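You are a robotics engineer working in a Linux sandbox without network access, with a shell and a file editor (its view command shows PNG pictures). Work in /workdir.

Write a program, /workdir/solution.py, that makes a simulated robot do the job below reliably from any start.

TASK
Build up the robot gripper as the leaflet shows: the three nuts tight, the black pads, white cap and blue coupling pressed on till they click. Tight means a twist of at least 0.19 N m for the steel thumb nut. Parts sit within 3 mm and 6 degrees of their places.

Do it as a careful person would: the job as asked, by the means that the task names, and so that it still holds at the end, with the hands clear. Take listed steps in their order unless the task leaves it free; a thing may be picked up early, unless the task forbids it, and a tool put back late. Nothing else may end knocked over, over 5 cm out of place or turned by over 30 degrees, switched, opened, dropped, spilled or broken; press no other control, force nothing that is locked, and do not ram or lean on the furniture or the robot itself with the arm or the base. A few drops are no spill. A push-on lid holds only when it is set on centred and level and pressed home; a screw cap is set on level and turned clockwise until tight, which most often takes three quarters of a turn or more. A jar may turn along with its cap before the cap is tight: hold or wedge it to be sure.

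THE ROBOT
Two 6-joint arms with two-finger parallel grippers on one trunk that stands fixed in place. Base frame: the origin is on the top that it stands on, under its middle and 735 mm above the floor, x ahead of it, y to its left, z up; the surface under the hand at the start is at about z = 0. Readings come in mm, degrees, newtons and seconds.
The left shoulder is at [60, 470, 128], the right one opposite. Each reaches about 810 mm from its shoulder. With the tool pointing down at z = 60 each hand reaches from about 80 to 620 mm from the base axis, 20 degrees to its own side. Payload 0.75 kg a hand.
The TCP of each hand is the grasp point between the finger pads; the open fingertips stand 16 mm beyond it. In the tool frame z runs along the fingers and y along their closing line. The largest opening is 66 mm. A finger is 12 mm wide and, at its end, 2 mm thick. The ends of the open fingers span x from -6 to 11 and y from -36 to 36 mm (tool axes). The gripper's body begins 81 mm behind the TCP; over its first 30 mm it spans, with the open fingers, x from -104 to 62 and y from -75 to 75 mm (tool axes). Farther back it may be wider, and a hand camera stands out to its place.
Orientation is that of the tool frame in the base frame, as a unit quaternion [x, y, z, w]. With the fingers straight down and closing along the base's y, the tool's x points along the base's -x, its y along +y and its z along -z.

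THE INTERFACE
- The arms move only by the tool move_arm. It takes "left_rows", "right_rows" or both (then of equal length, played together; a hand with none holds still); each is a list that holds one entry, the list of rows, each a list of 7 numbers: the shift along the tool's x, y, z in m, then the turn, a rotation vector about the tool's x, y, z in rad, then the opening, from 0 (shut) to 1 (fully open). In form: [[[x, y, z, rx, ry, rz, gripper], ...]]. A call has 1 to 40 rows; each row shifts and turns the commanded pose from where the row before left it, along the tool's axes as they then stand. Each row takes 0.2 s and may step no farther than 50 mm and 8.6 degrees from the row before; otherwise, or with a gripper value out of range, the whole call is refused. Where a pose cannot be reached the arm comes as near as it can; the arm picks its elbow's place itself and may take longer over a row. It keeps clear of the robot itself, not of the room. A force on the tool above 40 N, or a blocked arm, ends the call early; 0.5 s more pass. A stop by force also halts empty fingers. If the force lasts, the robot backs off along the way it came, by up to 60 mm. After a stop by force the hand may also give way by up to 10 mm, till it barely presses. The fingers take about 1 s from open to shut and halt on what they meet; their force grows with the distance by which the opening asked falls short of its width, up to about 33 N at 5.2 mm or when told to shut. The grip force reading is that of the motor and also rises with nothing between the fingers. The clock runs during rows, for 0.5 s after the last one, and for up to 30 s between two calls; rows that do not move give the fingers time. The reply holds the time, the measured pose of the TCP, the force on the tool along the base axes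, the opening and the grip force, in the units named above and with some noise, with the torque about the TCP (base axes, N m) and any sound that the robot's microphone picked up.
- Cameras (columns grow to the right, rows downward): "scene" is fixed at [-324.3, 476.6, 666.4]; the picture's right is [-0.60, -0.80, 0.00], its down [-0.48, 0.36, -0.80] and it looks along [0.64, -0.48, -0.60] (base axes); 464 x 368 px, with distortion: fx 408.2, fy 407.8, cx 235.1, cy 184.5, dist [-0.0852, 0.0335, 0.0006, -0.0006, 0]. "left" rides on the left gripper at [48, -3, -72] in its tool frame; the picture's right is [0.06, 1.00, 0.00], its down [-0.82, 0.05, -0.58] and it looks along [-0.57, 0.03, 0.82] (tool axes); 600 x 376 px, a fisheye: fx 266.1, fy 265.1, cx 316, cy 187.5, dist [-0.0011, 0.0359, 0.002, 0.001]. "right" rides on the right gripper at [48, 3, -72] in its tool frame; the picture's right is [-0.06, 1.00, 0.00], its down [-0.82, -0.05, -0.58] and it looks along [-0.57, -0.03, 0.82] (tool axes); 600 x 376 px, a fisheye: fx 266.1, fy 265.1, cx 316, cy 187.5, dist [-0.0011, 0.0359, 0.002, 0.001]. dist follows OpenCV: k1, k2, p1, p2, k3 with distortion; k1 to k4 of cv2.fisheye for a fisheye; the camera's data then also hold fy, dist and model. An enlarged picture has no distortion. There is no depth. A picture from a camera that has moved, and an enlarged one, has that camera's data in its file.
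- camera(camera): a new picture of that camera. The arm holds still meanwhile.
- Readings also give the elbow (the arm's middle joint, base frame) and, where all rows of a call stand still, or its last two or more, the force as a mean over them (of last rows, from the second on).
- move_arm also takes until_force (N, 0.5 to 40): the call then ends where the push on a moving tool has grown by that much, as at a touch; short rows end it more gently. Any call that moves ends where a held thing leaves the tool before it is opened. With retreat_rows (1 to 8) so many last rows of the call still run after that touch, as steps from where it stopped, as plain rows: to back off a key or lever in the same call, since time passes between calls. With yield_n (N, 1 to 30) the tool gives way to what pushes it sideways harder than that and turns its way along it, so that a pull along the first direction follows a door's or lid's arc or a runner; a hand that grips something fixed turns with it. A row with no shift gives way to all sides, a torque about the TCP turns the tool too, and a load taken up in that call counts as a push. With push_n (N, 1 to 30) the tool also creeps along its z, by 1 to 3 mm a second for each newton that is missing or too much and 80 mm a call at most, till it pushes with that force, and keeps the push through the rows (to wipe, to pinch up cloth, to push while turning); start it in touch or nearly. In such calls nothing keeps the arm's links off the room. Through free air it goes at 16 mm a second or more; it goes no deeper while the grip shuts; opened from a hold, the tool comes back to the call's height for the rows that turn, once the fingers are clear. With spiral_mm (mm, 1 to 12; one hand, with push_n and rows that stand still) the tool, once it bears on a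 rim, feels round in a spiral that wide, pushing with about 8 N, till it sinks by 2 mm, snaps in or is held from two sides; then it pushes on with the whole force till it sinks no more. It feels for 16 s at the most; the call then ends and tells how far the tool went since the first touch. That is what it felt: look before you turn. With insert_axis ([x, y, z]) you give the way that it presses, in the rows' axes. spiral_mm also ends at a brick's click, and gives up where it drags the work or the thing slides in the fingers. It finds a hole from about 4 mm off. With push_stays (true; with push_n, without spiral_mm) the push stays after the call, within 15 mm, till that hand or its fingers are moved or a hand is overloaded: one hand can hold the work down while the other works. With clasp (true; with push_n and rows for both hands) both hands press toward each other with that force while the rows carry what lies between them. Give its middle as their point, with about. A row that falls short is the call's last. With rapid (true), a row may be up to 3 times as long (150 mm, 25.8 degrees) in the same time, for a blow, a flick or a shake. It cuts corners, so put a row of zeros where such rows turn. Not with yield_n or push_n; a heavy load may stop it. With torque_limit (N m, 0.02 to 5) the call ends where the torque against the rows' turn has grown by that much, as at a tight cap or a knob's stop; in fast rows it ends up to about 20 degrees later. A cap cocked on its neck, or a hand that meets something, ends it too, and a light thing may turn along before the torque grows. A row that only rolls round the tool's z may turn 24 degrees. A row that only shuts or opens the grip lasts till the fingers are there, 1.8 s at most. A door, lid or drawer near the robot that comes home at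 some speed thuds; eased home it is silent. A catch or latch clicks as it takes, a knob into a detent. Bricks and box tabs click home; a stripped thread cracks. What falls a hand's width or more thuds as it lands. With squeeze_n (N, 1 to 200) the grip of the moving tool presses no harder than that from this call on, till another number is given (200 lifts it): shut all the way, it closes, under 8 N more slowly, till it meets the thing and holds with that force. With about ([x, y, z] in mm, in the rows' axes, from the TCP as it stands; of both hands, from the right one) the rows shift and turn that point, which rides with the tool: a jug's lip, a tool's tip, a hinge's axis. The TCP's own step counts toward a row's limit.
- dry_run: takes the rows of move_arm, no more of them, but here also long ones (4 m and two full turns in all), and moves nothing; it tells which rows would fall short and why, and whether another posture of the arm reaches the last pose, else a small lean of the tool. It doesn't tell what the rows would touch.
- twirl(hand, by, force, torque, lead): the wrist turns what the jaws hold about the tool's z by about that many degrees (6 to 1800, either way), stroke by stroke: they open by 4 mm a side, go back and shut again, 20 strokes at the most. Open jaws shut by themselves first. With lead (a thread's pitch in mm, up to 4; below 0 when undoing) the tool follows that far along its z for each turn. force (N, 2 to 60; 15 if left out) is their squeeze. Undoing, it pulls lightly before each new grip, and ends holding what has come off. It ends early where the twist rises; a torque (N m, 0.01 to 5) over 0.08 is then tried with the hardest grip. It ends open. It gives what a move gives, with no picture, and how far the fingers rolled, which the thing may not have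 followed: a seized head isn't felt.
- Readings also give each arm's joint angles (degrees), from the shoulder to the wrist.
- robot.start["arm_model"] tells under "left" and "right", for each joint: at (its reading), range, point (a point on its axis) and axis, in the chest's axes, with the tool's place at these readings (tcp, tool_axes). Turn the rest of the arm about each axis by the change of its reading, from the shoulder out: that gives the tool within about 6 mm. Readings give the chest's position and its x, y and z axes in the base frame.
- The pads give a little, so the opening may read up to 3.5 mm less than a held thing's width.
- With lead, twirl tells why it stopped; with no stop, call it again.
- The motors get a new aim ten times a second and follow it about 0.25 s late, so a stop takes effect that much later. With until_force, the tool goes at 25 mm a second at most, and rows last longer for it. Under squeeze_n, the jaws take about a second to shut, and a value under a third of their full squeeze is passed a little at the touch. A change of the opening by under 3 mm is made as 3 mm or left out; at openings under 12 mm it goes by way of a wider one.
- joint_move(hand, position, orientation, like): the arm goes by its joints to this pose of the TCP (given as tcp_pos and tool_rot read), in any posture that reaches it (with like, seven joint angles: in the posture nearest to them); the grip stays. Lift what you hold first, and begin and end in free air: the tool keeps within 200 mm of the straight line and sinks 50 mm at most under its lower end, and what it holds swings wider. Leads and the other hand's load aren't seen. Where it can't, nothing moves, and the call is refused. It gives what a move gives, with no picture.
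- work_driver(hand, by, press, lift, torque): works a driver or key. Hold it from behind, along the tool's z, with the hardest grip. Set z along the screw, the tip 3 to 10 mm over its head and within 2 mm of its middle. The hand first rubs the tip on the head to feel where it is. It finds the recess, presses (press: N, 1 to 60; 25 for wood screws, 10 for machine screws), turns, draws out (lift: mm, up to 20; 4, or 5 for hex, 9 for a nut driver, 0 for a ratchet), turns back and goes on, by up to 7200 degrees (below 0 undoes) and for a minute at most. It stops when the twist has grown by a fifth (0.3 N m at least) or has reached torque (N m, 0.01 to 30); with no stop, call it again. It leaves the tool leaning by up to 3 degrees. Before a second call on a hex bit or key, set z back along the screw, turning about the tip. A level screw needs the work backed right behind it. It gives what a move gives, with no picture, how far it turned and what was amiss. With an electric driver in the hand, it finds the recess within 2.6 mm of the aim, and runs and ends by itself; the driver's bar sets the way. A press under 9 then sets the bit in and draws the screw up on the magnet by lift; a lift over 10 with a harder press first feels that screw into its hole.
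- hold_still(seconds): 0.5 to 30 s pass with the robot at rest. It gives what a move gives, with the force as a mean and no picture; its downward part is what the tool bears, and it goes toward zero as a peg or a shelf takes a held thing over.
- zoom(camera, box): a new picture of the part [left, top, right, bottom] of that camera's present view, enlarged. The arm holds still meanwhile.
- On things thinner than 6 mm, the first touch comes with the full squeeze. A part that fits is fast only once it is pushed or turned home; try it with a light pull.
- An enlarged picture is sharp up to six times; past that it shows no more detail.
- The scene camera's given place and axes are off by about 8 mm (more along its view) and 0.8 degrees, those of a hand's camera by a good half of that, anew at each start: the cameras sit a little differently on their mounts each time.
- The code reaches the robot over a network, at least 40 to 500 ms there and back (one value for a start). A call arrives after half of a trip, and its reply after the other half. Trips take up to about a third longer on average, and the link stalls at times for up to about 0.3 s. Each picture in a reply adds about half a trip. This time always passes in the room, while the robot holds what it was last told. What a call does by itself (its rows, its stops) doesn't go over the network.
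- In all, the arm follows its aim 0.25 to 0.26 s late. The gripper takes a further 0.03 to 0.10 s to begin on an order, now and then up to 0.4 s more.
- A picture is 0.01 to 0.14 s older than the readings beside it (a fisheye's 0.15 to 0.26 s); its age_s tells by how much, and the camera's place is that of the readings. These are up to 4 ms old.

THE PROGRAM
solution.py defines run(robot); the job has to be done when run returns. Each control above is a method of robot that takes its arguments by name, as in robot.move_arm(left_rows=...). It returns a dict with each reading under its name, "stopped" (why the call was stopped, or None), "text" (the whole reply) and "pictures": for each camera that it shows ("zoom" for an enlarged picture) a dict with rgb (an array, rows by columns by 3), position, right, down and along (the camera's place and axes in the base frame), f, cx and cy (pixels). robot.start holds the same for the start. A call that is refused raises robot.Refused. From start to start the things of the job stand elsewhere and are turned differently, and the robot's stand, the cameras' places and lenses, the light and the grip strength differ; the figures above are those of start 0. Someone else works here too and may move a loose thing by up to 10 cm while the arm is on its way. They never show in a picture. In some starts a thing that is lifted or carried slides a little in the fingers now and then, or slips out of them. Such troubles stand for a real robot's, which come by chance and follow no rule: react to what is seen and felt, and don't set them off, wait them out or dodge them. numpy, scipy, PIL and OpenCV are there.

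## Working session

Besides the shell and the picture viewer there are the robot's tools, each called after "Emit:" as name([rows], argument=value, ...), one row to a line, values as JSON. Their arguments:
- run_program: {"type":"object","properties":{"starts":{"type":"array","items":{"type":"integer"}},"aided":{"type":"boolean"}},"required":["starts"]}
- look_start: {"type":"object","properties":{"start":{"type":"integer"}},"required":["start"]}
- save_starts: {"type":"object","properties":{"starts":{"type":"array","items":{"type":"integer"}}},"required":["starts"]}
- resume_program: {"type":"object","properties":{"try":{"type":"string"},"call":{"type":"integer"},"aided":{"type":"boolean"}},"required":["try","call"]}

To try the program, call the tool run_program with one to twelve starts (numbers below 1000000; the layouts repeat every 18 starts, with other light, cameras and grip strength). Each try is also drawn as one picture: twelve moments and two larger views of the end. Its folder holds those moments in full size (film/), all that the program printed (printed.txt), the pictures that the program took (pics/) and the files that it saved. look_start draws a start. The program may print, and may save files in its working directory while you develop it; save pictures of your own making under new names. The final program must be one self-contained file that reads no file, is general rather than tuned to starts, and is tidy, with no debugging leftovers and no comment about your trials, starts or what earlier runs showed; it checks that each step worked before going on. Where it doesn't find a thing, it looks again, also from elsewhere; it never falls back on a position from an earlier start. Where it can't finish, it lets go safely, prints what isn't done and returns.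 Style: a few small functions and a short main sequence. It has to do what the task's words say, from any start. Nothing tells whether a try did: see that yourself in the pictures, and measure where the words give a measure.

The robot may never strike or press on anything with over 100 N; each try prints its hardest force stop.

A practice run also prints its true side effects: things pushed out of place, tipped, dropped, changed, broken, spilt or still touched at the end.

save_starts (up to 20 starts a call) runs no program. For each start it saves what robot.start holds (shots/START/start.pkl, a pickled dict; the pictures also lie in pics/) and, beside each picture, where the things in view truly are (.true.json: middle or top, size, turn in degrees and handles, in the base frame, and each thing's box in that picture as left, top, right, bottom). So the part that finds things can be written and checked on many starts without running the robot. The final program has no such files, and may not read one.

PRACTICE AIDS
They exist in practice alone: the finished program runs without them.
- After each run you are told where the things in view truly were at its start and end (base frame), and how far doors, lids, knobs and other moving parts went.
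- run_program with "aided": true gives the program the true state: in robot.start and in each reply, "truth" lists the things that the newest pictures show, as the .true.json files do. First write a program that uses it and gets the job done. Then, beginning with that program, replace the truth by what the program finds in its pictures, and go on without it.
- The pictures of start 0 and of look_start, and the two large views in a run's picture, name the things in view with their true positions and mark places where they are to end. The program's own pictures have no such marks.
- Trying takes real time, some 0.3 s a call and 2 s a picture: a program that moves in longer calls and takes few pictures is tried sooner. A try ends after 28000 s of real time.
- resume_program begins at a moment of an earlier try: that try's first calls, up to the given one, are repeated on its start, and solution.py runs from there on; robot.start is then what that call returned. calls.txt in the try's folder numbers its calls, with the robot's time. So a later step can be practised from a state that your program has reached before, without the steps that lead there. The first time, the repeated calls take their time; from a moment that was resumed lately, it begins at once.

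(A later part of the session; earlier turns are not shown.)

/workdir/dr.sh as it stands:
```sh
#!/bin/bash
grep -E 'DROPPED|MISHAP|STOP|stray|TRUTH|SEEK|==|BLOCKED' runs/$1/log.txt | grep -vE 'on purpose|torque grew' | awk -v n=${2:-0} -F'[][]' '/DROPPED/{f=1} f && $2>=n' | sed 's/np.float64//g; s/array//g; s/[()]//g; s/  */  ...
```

```bash
cd /workdir && for s in 34 35 23 26; do echo "--- $s"; ./dr.sh 030_start$s 0 120| head -50; done
```

```text
--- 34
[451] DROPPED thumb nut 3 25 23 [270.06 -95.6 115.49]
[455] == thumb nut thumb nut 3 right 7 [ 92.25 -253.57 7.86]
[570] == thumb nut None right 80 [ 257.57 -116.44 7.81]
[587] == thumb nut thumb nut 2 left 1 [110. -80. 7.5]
[601] DROPPED thumb nut 2 25 13 [271.38 20.89 105.57]
[605] == thumb nut None left 90 [317.31 63.49 7.84]
[610] MISHAP the part does not show under the fingers
[618] stray thumb nut [0.87, [309., 53., 65.], [-0.07, -0. , 1. ]
[618] TRUTH [[351, -20, 85.0], 160, 0, [252, -77, 85.0], -159, 0, [307, 51, 66.0], 54, 0]
[618] == thumb nut thumb nut 2 left 9 [309.18 53.08 65.31]
[721] == spring spring right 7 [ 101.45 -167.99 12.2 ]
[736] DROPPED spring 25 24 [271.49 -2.5 122.46]
[744] stray spring [0.66, [402., -54., 17.], [-0.99, 0.06, 0.09]
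[744] TRUTH [[236, -1, 65.0], 132, 90]
[744] == spring spring right 82 [402.23 -53.78 17.32]
[746] MISHAP the part is not where it was
[754] stray spring [0.66, [398., -52., 27.], [-0.95, -0.08, -0.3 ]
[754] TRUTH [[236, -1, 65.0], 132, 90]
[754] == spring spring right 149 [398.33 -51.88 26.61]
[756] MISHAP the part is not where it was
[764] stray spring [0.7, [401., -53., 23.], [-0.96, 0.08, -0.26]
[764] TRUTH [[236, -1, 65.0], 132, 90]
[764] == spring spring right 136 [400.82 -53.44 22.56]
[766] MISHAP the part is not where it was
[774] stray spring [0.63, [243., 4., 60.], [-0.11, 0.03, 0.99]
[774] TRUTH [[236, -1, 65.0], 132, 90]
[774] == spring spring right 27 [242.83 3.69 60.18]
[806] BLOCKED
[820] BLOCKED
[840] BLOCKED
[852] BLOCKED
[864] BLOCKED
[865] MISHAP the part does not go into its seat
[871] MISHAP something holds the hand back
[885] stray spring [0.7, [403., -57., 12.], [-0.99, -0.1 , 0.12]
[885] TRUTH []
[885] == spring spring right 88 [403.29 -56.7 12.31]
[887] MISHAP the part is not where it was
[895] stray spring [0.31, [280., -8., 60.], [-1. , 0. , -0.09]
[895] TRUTH []
[895] SEEK spring
[943] == spring spring right 121 [ 90.76 -117.59 6.93]
[980] BLOCKED
[994] BLOCKED
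[1012] BLOCKED
[1028] BLOCKED
[1046] BLOCKED
[1047] MISHAP the part does not go into its seat
[1056] SEEK spring
--- 35
[887] DROPPED black pad 3 0 14 [273.26 -46.23 91.89]
[908] == black pad black pad 2 right 108 [ 155.41 -202.05 7.86]
--- 23
[173] DROPPED brass dowel 3 40 12 [281.44 -94.5 77. ]
[181] stray brass dowel [0.59, [277., -93., 63.], [-1. , 0.01, 0.04]
[181] TRUTH [[276, -92, 63.0], 60, 90]
[181] == brass dowel brass dowel 3 right 22 [428.17 -84.18 10.88]
[210] == brass dowel brass dowel 2 right 23 [ 181.88 -129.02 10.45]
[223] DROPPED brass dowel 2 0 15 [263.62 14.76 76.48]
[232] MISHAP the part does not show in its seat
[240] stray brass dowel [0.67, [254., 12., 74.], [-1. , -0.01, -0.01]
[240] TRUTH [[276, -92, 63.0], 60, 90, [263, -57, 66.0], -166, 0, [254, 14, 71.0], -88, 90]
[240] == brass dowel brass dowel 1 left 150 [254.16 12.36 73.8 ]
[256] DROPPED brass dowel 1 25 22 [305.81 -15.83 96.03]
[264] stray brass dowel [0.69, [306., -15., 69.], [-0.06, -0.11, 0.99]
[264] TRUTH [[276, -92, 63.0], 60, 90, [263, -57, 66.0], -166, 0, [306, -13, 68.0], -20, 0]
[264] == brass dowel brass dowel 1 right 32 [305.86 -15.08 68.93]
[292] == brass dowel brass dowel 2 right 156 [276.96 -93.45 62.97]
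[307] MISHAP the part does not show between the fingers
[310] MISHAP the part does not show between the fingers
[313] MISHAP the part does not show between the fingers
[318] STOP move_arm stopped in row 14 right hand: the held thing left the tool
[318] MISHAP stopped in row 14 right hand: the held thing left the tool
[323] == brass dowel brass dowel 2 right 166 [ 435.73 -303.89 5.05]
[347] BLOCKED
[367] MISHAP the part does not show in its seat
[375] stray brass dowel [0.7, [272., 20., 72.], [-0.99, -0.13, 0.01]
[375] TRUTH [[273, 21, 71.0], -84, 90, [263, -57, 66.0], -166, 0, [329, -20, 66.0], -45, 0]
[375] == brass dowel brass dowel 2 left 166 [272.44 19.92 71.74]
[404] == red finger red finger 2 left 1 [302.03 192.52 7.56]
[417] DROPPED red finger 2 40 29 [253.62 -20.16 121.4 ]
[425] stray red finger [0.78, [249., -18., 70.], [-0.15, -0.01, 0.99]
[425] TRUTH [[249, -17, 70.0], 120, 8]
[425] == red finger red finger 1 left 15 [259.48 268.97 8.31]
[458] == red finger red finger 2 left 26 [248.87 -18.37 70.18]
[487] == red finger red finger 3 left 30 [ 89.04 178.84 6.95]
[524] == thumb nut thumb nut 1 right 0 [418.31 -37.17 7.86]
[538] DROPPED thumb nut 1 25 24 [359.36 -43.75 118.16]
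[546] stray thumb nut [0.28, [298., -21., 71.], [ 0.02, -0.07, 1. ]
[546] TRUTH []
[546] == thumb nut thumb nut 1 right 0 [ 332.71 -345.65 7.5 ]
[653] == thumb nut None right 101 [ 109.67 -331.77 7.79]
[671] == thumb nut thumb nut 2 left 0 [130. 40. 7.5]
[688] DROPPED thumb nut 2 25 36 [228.95 27.68 130.37]
[696] stray thumb nut [0.34, [292., -26., 78.], [-1. , -0.01, 0.06]
[696] TRUTH [[351, -20, 85.0], 171, 0]
[696] SEEK thumb nut
[743] stray thumb nut [0.5, [281., -4., 63.], [-1. , 0.01, -0.02]
[743] TRUTH [[351, -20, 85.0], 171, 0]
[747] stray thumb nut [0.77, [ 221., -320., 21.], [-0.94, -0.01, 0.33]
[747] TRUTH [[351, -20, 85.0], 171, 0]
[747] == thumb nut None right 157 [ 221.36 -320.01 21.24]
[749] MISHAP the part is not where it was
--- 26
[114] DROPPED base jaw 2 25 22 [233.3 11.73 76.59]
[122] stray base jaw [0.78, [333., 104., 22.], [-0. , 0.02, 1. ]
[122] TRUTH [[258, -67, 70.0], -120, 0, [238, 13, 82.0], 120, 0]
[122] == base jaw base jaw 1 left 60 [331.16 101.59 22.31]
[136] DROPPED base jaw 1 40 20 [296.27 -29.05 69.71]
[144] stray base jaw [0.73, [234., 11., 82.], [0.03, 0. , 1. ]
[144] TRUTH [[258, -67, 70.0], -120, 0, [238, 13, 82.0], 120, 0, [310, -34, 82.0], -95, 90]
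[144] == base jaw base jaw 2 right 32 [233.61 10.56 81.83]
[176] SEEK base jaw
[226] stray base jaw [0.6, [308., -36., 78.], [-1. , -0.04, 0.06]
[226] TRUTH [[258, -67, 70.0], -120, 0, [258, 26, 70.0], 120, 0, [310, -34, 82.0], -95, 90]
[226] == base jaw base jaw 1 right 141 [308.17 -35.51 77.88]
[251] == brass dowel brass dowel 3 right 22 [ 341.96 -184.32 10.72]
[266] DROPPED brass dowel 3 0 13 [258.36 -60.54 78.32]
[269] == brass dowel brass dowel 2 left 25 [178.7 -22.06 10.64]
[284] DROPPED brass dowel 2 10 19 [251.98 9.13 81.89]
[292] stray brass dowel [0.66, [252., 9., 77.], [0.01, 0.01, 1. ]
[292] TRUTH [[256, 11, 77.0], 153, 0, [263, -57, 66.0], -7, 0]
[292] == brass dowel brass dowel 2 right 24 [251.91 8.61 76.74]
[319] == brass dowel brass dowel 1 right 48 [ 136.06 -314.89 10.49]
[332] DROPPED brass dowel 1 0 6 [323.57 -24.73 72.43]
[341] MISHAP the part does not show in its seat
[349] stray brass dowel [0.37, [323., -17., 71.], [-0.98, 0.04, -0.17]
[349] TRUTH [[263, 18, 66.0], -162, 0, [328, -15, 71.0], 156, 71, [263, -57, 66.0], -7, 0]
[349] SEEK brass dowel
[401] stray brass dowel [0.46, [323., -12., 70.], [ 0.03, -0.08, 1. ]
[401] TRUTH [[263, 18, 66.0], -162, 0, [328, -15, 71.0], 156, 71, [263, -57, 66.0], -7, 0]
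[401] == brass dowel brass dowel 1 right 28 [323.15 -11.74 69.59]
[417] MISHAP the part sits badly in the fingers
[427] == brass dowel brass dowel 1 right 24 [430. -80. 10.5]
[448] BLOCKED
[464] == red finger red finger 2 left 2 [182.79 177.65 6.72]
[478] DROPPED red finger 2 0 8 [254.69 20.64 98.35]
[487] MISHAP the part does not show in its seat
[495] stray red finger [0.71, [255., 16., 87.], [ 0.49, -0.35, 0.8 ]
[495] TRUTH [[259, 18, 88.0], 120, 37]
[495] == red finger red finger 1 left 17 [414.49 290.24 7.07]
[530] == red finger red finger 3 left 21 [305.67 309.85 7.25]
[564] == red finger red finger 2 right 56 [254.86 15.94 87.4 ]
[598] == thumb nut thumb nut 1 right 1 [ 406.81 -227.56 7.94]
[612] DROPPED thumb nut 1 10 32 [351.7 -15.86 125.16]
[616] == thumb nut thumb nut 2 left 0 [425.3 63.77 8.07]
[724] == thumb nut thumb nut 1 right 1 [ 300.47 -441.7 7.48]
[838] == thumb nut thumb nut 3 right 5 [412.52 -24.74 8.88]
[937] == spring spring right 7 [ 119.9 -110.61 12.31]
[953] DROPPED spring 0 18 [280.84 -22.19 119.42]
[960] MISHAP the part does not show in its seat
[968] stray spring [0.56, [270., -55., 78.], [ 0.02, -0.05, 1. ]
[968] TRUTH [[277, -47, 88.0], -15, 92]
[968] == spring spring right 22 [270.35 -55.13 77.93]
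```

```bash
cd /workdir; ls; wc -l src/*.py; cat src/0_head.py src/a_geometry.py src/b_shapes.py src/c_vision.py
```

```text
__pycache__
ba0.py
build.py
cal1.pkl
cal2.pkl
cal3.pkl
cal4.pkl
det.sh
dev0.py
devlib.py
devlib_old.py
dr.sh
e1.py
e2.py
e3.py
ed.py
ev.sh
kin.py
lg.sh
log.py
log.txt
lr.sh
mon.sh
mont.py
pics
runs
sh.py
shots
solution.py
src
src_bak1
src_bak2
src_bak3
src_bak4
start0
t1.py
t10.py
t11.py
t12.py
t13.py
t14.py
t15.py
t16.py
t17.py
t18.py
t19.py
t2.py
t20.py
t21.py
t22.py
t23.py
t24.py
t25.py
t26.py
t27.py
t28.py
t29.py
t3.py
t30.py
t31.py
t32.py
t33.py
t34.py
t35.py
t36.py
t37.py
t38.py
t39.py
t4.py
t5.py
t6.py
t7.py
t8.py
t9.py
v
x1.py
x2.py
x3.py
x4.py
x5.py
x6.py
x7.py
x8.py
x9.py
   12 src/0_head.py
   70 src/a_geometry.py
   84 src/b_shapes.py
  181 src/c_vision.py
  108 src/d_kin.py
  126 src/e_parts.py
  168 src/f_arm.py
  106 src/g_scene.py
  148 src/h_calib.py
  195 src/i_find.py
   82 src/i_strays.py
  119 src/j_plan.py
  237 src/k_handle.py
   79 src/l_fasten.py
  139 src/m_main.py
 1854 total
import collections
import contextlib
import functools
import itertools

import cv2
import numpy as np
from scipy.optimize import least_squares
from scipy.spatial import ConvexHull
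from scipy.spatial.transform import Rotation


# ---------------------------------------------------------------- geometry
# Lengths are in mm and angles in degrees; a pose is a 4 x 4 matrix.

def unit(v):
    v = np.asarray(v, float)
    return v / (np.linalg.norm(v, axis=-1, keepdims=True) + 1e-12)


def turn(vector):
    pose = np.eye(4)
    pose[:3, :3] = cv2.Rodrigues(np.radians(np.asarray(vector, float)))[0]
    return pose


def rx(angle):
    return turn([angle, 0, 0])


def ry(angle):
    return turn([0, angle, 0])


def rz(angle):
    return turn([0, 0, angle])


def shift(x=0.0, y=0.0, z=0.0):
    pose = np.eye(4)
    pose[:3, 3] = x, y, z
    return pose


def nudge(six):
    """The pose that a shift and a rotation vector make."""
    pose = turn(six[3:])
    pose[:3, 3] = six[:3]
    return pose


def six_of(pose):
    return np.r_[pose[:3, 3], Rotation.from_matrix(pose[:3, :3]).as_rotvec(degrees=True)]


def inv(pose):
    out = np.eye(4)
    out[:3, :3] = pose[:3, :3].T
    out[:3, 3] = -pose[:3, :3].T @ pose[:3, 3]
    return out


def apply(pose, points):
    return np.asarray(points, float) @ pose[:3, :3].T + pose[:3, 3]


def yaw_of(pose):
    return np.degrees(np.arctan2(pose[1, 0], pose[0, 0]))


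def wrap(angle, period=360.0):
    return (angle + period / 2) % period - period / 2


def angle_between(a, b):
    return np.degrees(np.arccos(np.clip(unit(a) @ unit(b), -1, 1)))


def distance(a, b):
    return np.linalg.norm(a[:3, 3] - b[:3, 3])


# ---------------------------------------------------------------- shapes

class Shape:
    """Edges to look for in pictures, and convex solids that hide things or stand in the way."""

    def __init__(self, pitch=1.0):
        self.pitch = pitch
        self.points, self.tangents = np.zeros((0, 3)), np.zeros((0, 3))
        self.solids, self.corners, self.rods, self.radius = [], [], [], 0.0

    def add(self, points, tangents):
        self.points = np.vstack([self.points, points])
        self.tangents = np.vstack([self.tangents, tangents])
        return self

    def line(self, a, b):
        a, b = np.array(a, float), np.array(b, float)
        count = max(2, int(np.linalg.norm(b - a) / self.pitch))
        share = (np.arange(count)[:, None] + 1) / (count + 1)
        return self.add(a + share * (b - a), np.tile(unit(b - a), (count, 1)))

    def path(self, corners, z, pose=np.eye(4)):
        corners = apply(pose, [(x, y, z) for x, y in corners])
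        for a, b in zip(corners, corners[1:]):
            self.line(a, b)
        return self

    def ring(self, radius, z, x=0.0, y=0.0, first=0.0, last=360.0):
        count = max(12, int(np.radians(last - first) * radius / self.pitch))
        a = np.radians(first + (np.arange(count) + 0.5) * (last - first) / count)
        return self.add(np.c_[x + radius * np.cos(a), y + radius * np.sin(a), np.full(count, z)],
                        np.c_[-np.sin(a), np.cos(a), np.zeros(count)])

    def hull(self, corners):
        planes = np.unique(ConvexHull(corners).equations.round(5), axis=0)
        self.solids.append(planes * [1, 1, 1, -1])
        self.corners.append(np.array(corners, float))
        self.radius = max(self.radius, np.linalg.norm(corners, axis=1).max())
        return self

    def block(self, xs, ys, zs, pose=np.eye(4)):
        return self.hull(apply(pose, list(itertools.product(xs, ys, zs))))

    def box(self, xs, ys, zs):
        rim = [(xs[i], ys[j]) for i, j in ((0, 0), (1, 0), (1, 1), (0, 1), (0, 0))]
        for x, y in rim[:4]:
            self.line((x, y, zs[0]), (x, y, zs[1]))
        return self.path(rim, zs[0]).path(rim, zs[1]).block(xs, ys, zs)

    def drum(self, radius, low, high, x=0.0, y=0.0):
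        a = np.radians(np.arange(0, 360, 15))
        return self.hull([(x + radius * np.cos(b), y + radius * np.sin(b), z) for b in a for z in (low, high)])

    def rod(self, radius, low, high, x=0.0, y=0.0):
        """A drum whose two sides show as edges."""
        self.rods.append((radius, low, high, x, y))
        return self.drum(radius, low, high, x, y)

    def join(self, other, pose):
        """Take in another shape that stands upright at that pose."""
        for corners in other.corners:
            self.hull(apply(pose, corners))
        self.rods += [(r, low + pose[2, 3], high + pose[2, 3], *apply(pose, [x, y, 0])[:2])
                      for r, low, high, x, y in other.rods]
        every = round(self.pitch / other.pitch)
        return self.add(apply(pose, other.points[::every]), other.tangents[::every] @ pose[:3, :3].T)

    def edges_from(self, eye):
        points, tangents = [self.points], [self.tangents]
        for radius, low, high, x, y in self.rods:
            count = max(2, int((high - low) / self.pitch))
            z = low + (np.arange(count) + 0.5) * (high - low) / count
            off = max(np.hypot(eye[0] - x, eye[1] - y), radius + 0.01)
            for side in (-1, 1):
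                a = np.arctan2(eye[1] - y, eye[0] - x) + side * np.arccos(radius / off)
                points.append(np.c_[0 * z + x + radius * np.cos(a), 0 * z + y + radius * np.sin(a), z])
                tangents.append(np.tile([0.0, 0.0, 1.0], (count, 1)))
        return np.vstack(points), np.vstack(tangents)

    def gaps(self, points):
        """For each point, a lower bound of its distance from the solids."""
        return np.min([(points @ planes[:, :3].T - planes[:, 3]).max(1) for planes in self.solids], 0)


# ---------------------------------------------------------------- fitting shapes to pictures

class View:
    """An enlarged picture from a hand's camera."""

    def __init__(self, picture, arm):
        self.rgb, self.arm, self.width = picture["rgb"], arm, arm.width
        self.f, self.centre = picture["f"], np.array([picture["cx"], picture["cy"]])
        told = shift(*picture["position"])
        told[:3, :3] = Rotation.from_matrix(np.transpose([picture[k] for k in ("right", "down", "along")])).as_matrix()
        self.read = inverse(arm.side, told @ inv(MOUNT[arm.side]))
        self.cache = {}
        self.place()

    def place(self):
        """Work out where the camera stood, with the arm's present calibration."""
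        self.tool = forward(self.arm.side, self.read + self.arm.errors[:6])
        self.pose = self.tool @ self.arm.mount
        self.screens = [(fingers(round(self.width)), self.tool)]

    def project(self, points):
        local = apply(inv(self.pose), points)
        return self.centre + self.f * local[..., :2] / np.maximum(local[..., 2:], 1.0)

    def on_plane(self, pixels, height):
        pixels = np.asarray(pixels, float)
        rays = np.concatenate([(pixels - self.centre) / self.f, np.ones(pixels.shape[:-1] + (1,))], -1)
        rays = rays @ self.pose[:3, :3].T
        return self.pose[:3, 3] + rays * (height - self.pose[2, 3]) / np.minimum(rays[..., 2:], -1e-3)

    def slopes(self, sigma):
        """The colour gradient's tensor (xx, xy, yy) at one scale."""
        if sigma not in self.cache:
            smooth = cv2.GaussianBlur(np.log(self.rgb.astype(np.float32) + 20), (0, 0), sigma)
            gx = cv2.Sobel(smooth, cv2.CV_32F, 1, 0, scale=sigma / 8)
            gy = cv2.Sobel(smooth, cv2.CV_32F, 0, 1, scale=sigma / 8)
            self.cache[sigma] = np.dstack([(a * b).mean(2) for a, b in ((gx, gx), (gx, gy), (gy, gy))])
        return self.cache[sigma]

    def edges(self, blur):
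        """How surely (0 to 255) an edge of each of 12 directions passes near each pixel."""
        key = ("edges", blur)
        if key not in self.cache:
            if blur:
                size = 2 * int(round(blur * 0.6)) + 1
                disc = cv2.getStructuringElement(cv2.MORPH_RECT, (size, size))
                maps = [cv2.GaussianBlur(cv2.dilate(m, disc), (0, 0), blur * 0.7) for m in self.edges(0)]
            else:
                xx, xy, yy = cv2.split(self.slopes(1.3))
                total = xx + yy + 1e-9
                strength = total / (total + EDGE_STEP ** 2)
                c, s = (xx - yy) / total, 2 * xy / total
                maps = [np.uint8(255 * strength * np.clip(c * np.cos(a) + s * np.sin(a), 0, 1) ** 3 + 0.5)
                        for a in np.arange(12, dtype=np.float32) * np.float32(np.pi / 6)]
            self.cache[key] = np.array(maps)
        return self.cache[key]


EDGE_STEP = 0.018


def blocked(points, eye, planes):
    """Which points the convex solid (rows of n, d with n x <= d) hides from the eye."""
    rate = (eye - points) @ planes[:, :3].T
    room = planes[:, 3] - 0.15 - points @ planes[:, :3].T
    t = room / np.where(np.abs(rate) < 1e-9, 1e-9, rate)
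    enter = np.where(rate < 0, t, 0).max(1)
    leave = np.where(rate >= 0, t, 1).min(1)
    return enter < leave


class Outline:
    """The edge points of a shape that a view can see, and how they move with the shape's pose."""

    def __init__(self, view, shape, pose, framed=True):
        self.view = view
        eye = apply(inv(pose), view.pose[:3, 3])
        points, tangents = shape.edges_from(eye)
        world = apply(pose, points)
        pixels = view.project(world)
        seen = (pixels > 4).all(1) & (pixels < np.array(view.rgb.shape[1::-1]) - 5).all(1) | (not framed)
        for other, where in [(shape, pose)] + view.screens:
            back = inv(where)
            for planes in other.solids:
                seen[seen] = ~blocked(apply(back, world[seen]), apply(back, view.pose[:3, 3]), planes)
        self.seen = seen
        self.points, self.pixels = points[seen], pixels[seen]
        along = unit(view.project(apply(pose, self.points + 0.1 * tangents[seen])) - self.pixels)
        self.normals = along[:, ::-1] * [1, -1]
        self.sector = np.round(np.arctan2(self.normals[:, 1], self.normals[:, 0]) * 12 / np.pi).astype(int) % 12
        self.motion = np.stack([(view.project(apply(pose @ nudge(step), self.points)) - self.pixels) / 0.01
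                                for step in np.eye(6) * 0.01], -1)

    def support(self, steps, blur):
        """Per step of the pose and per point: how well the picture shows that edge."""
        maps = self.view.edges(blur)
        u, v = (np.int32(np.float32(steps) @ np.float32(self.motion[:, k].T) + np.float32(self.pixels[:, k] + 0.5))
                .clip(0, maps.shape[2 - k] - 1) for k in (0, 1))
        return maps.take((np.int32(self.sector) * maps.shape[1] + v) * maps.shape[2] + u) / np.float32(255)

    def offsets(self, reach):
        """Per point: the distance in pixels to the likeliest edge across it, and its weight."""
        span = np.arange(-reach - 1, reach + 1.01, 0.5)
        at = (self.pixels[:, None] + span[None, :, None] * self.normals[:, None]).astype(np.float32)
        tensor = cv2.remap(self.view.slopes(1.0), at[..., 0], at[..., 1], cv2.INTER_CUBIC,
                           borderMode=cv2.BORDER_REPLICATE)
        nx, ny = self.normals[:, :1], self.normals[:, 1:]
        power = np.maximum(tensor[..., 0] * nx * nx + 2 * tensor[..., 1] * nx * ny + tensor[..., 2] * ny * ny, 0)
        straight = power / (np.abs(tensor[..., 0] + tensor[..., 2]) + 1e-9)
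        size = np.sqrt(power)
        left, mid, right = size[:, :-2], size[:, 1:-1], size[:, 2:]
        weight = (mid > left) * (mid >= right) * (power / (power + EDGE_STEP ** 2) * straight ** 3)[:, 1:-1]
        best = (weight * np.exp(-(span[1:-1] / reach) ** 2)).argmax(1)
        rows = np.arange(len(best))
        a, b, c = left[rows, best], mid[rows, best], right[rows, best]
        return span[1:-1][best] + 0.25 * (a - c) / np.minimum(a - 2 * b + c, -1e-9), weight[rows, best]


def outlines_of(views, shape, pose):
    return [o for o in (Outline(view, shape, pose) for view in views) if len(o.points) > 5]


def match(views, shape, pose):
    """The share of the shape's visible edges that the pictures bear out."""
    found = [o.support(np.zeros((1, 6)), 1.5)[0] for o in outlines_of(views, shape, pose)]
    return float(np.concatenate(found).mean()) if found else 0.0


def search(views, shape, guess, spread):
    """Coarse to fine random search within the spread (6 x 6, a root of the covariance) of a guess."""
    random = np.random.default_rng(0)
    mean, root = np.zeros(6), np.eye(6)
    for _ in range(7):
        outlines = outlines_of(views, shape, guess @ nudge(spread @ mean))
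        if not outlines:
            break
        wobble = np.mean([np.sqrt(((o.motion @ spread @ root) ** 2).sum((1, 2)).mean()) for o in outlines])
        blur = next((b for b in (12, 6, 3) if wobble > 3 * b), 1.5)
        tries = random.standard_normal((1200, 6)) @ root.T
        tries[0] = 0
        score = np.concatenate([o.support(tries @ spread.T, blur) for o in outlines], 1).mean(1)
        best = tries[np.argsort(0.002 * ((mean + tries) ** 2).sum(1) - score)[:30]]
        centre = best[:8].mean(0)
        root = np.linalg.cholesky((best - centre).T @ (best - centre) / 20 + 0.03 * root @ root.T)
        mean = mean + centre
        if wobble < 2:
            break
    return guess @ nudge(spread @ mean)


def polish(views, shape, pose, guess, spread):
    """Least squares on the distances to the edges; gives the pose and what the pictures tell of it."""
    prior = np.linalg.inv(spread @ spread.T)
    told = np.zeros((6, 6))
    for reach, scale in ((5, 2.0), (3, 1.0), (2.5, 0.7), (2.5, 0.6)):
        outlines = outlines_of(views, shape, pose)
        if not outlines:
            break
        gaps, weights = (np.concatenate(x) for x in zip(*[o.offsets(reach) for o in outlines]))
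        slope = np.concatenate([np.einsum("ni,nij->nj", o.normals, o.motion) for o in outlines])
        so_far, step = six_of(inv(guess) @ pose), np.zeros(6)
        for _ in range(6):
            w = 0.3 * weights / (1 + ((gaps - slope @ step) / scale) ** 2) ** 2
            told = slope.T @ (slope * w[:, None])
            step = np.linalg.solve(told + prior, slope.T @ (w * gaps) - prior @ so_far)
        pose = pose @ nudge(step)
    return pose, told


def fit(views, shape, guess, sigma, frame=None):
    """The pose near a guess at which the shape suits the pictures best, its match and its information.

    sigma holds the guess's six uncertainties, along and about the axes of frame (else the shape's own)."""
    local = np.eye(4) if frame is None else inv(guess) @ frame
    spread = np.kron(np.eye(2), local[:3, :3])
    spread[:3, 3:] = np.radians(np.cross(local[:3, 3], local[:3, :3], axis=0))
    spread = spread * sigma
    pose, told = polish(views, shape, search(views, shape, guess, spread), guess, spread)
    return pose, match(views, shape, pose), told
```

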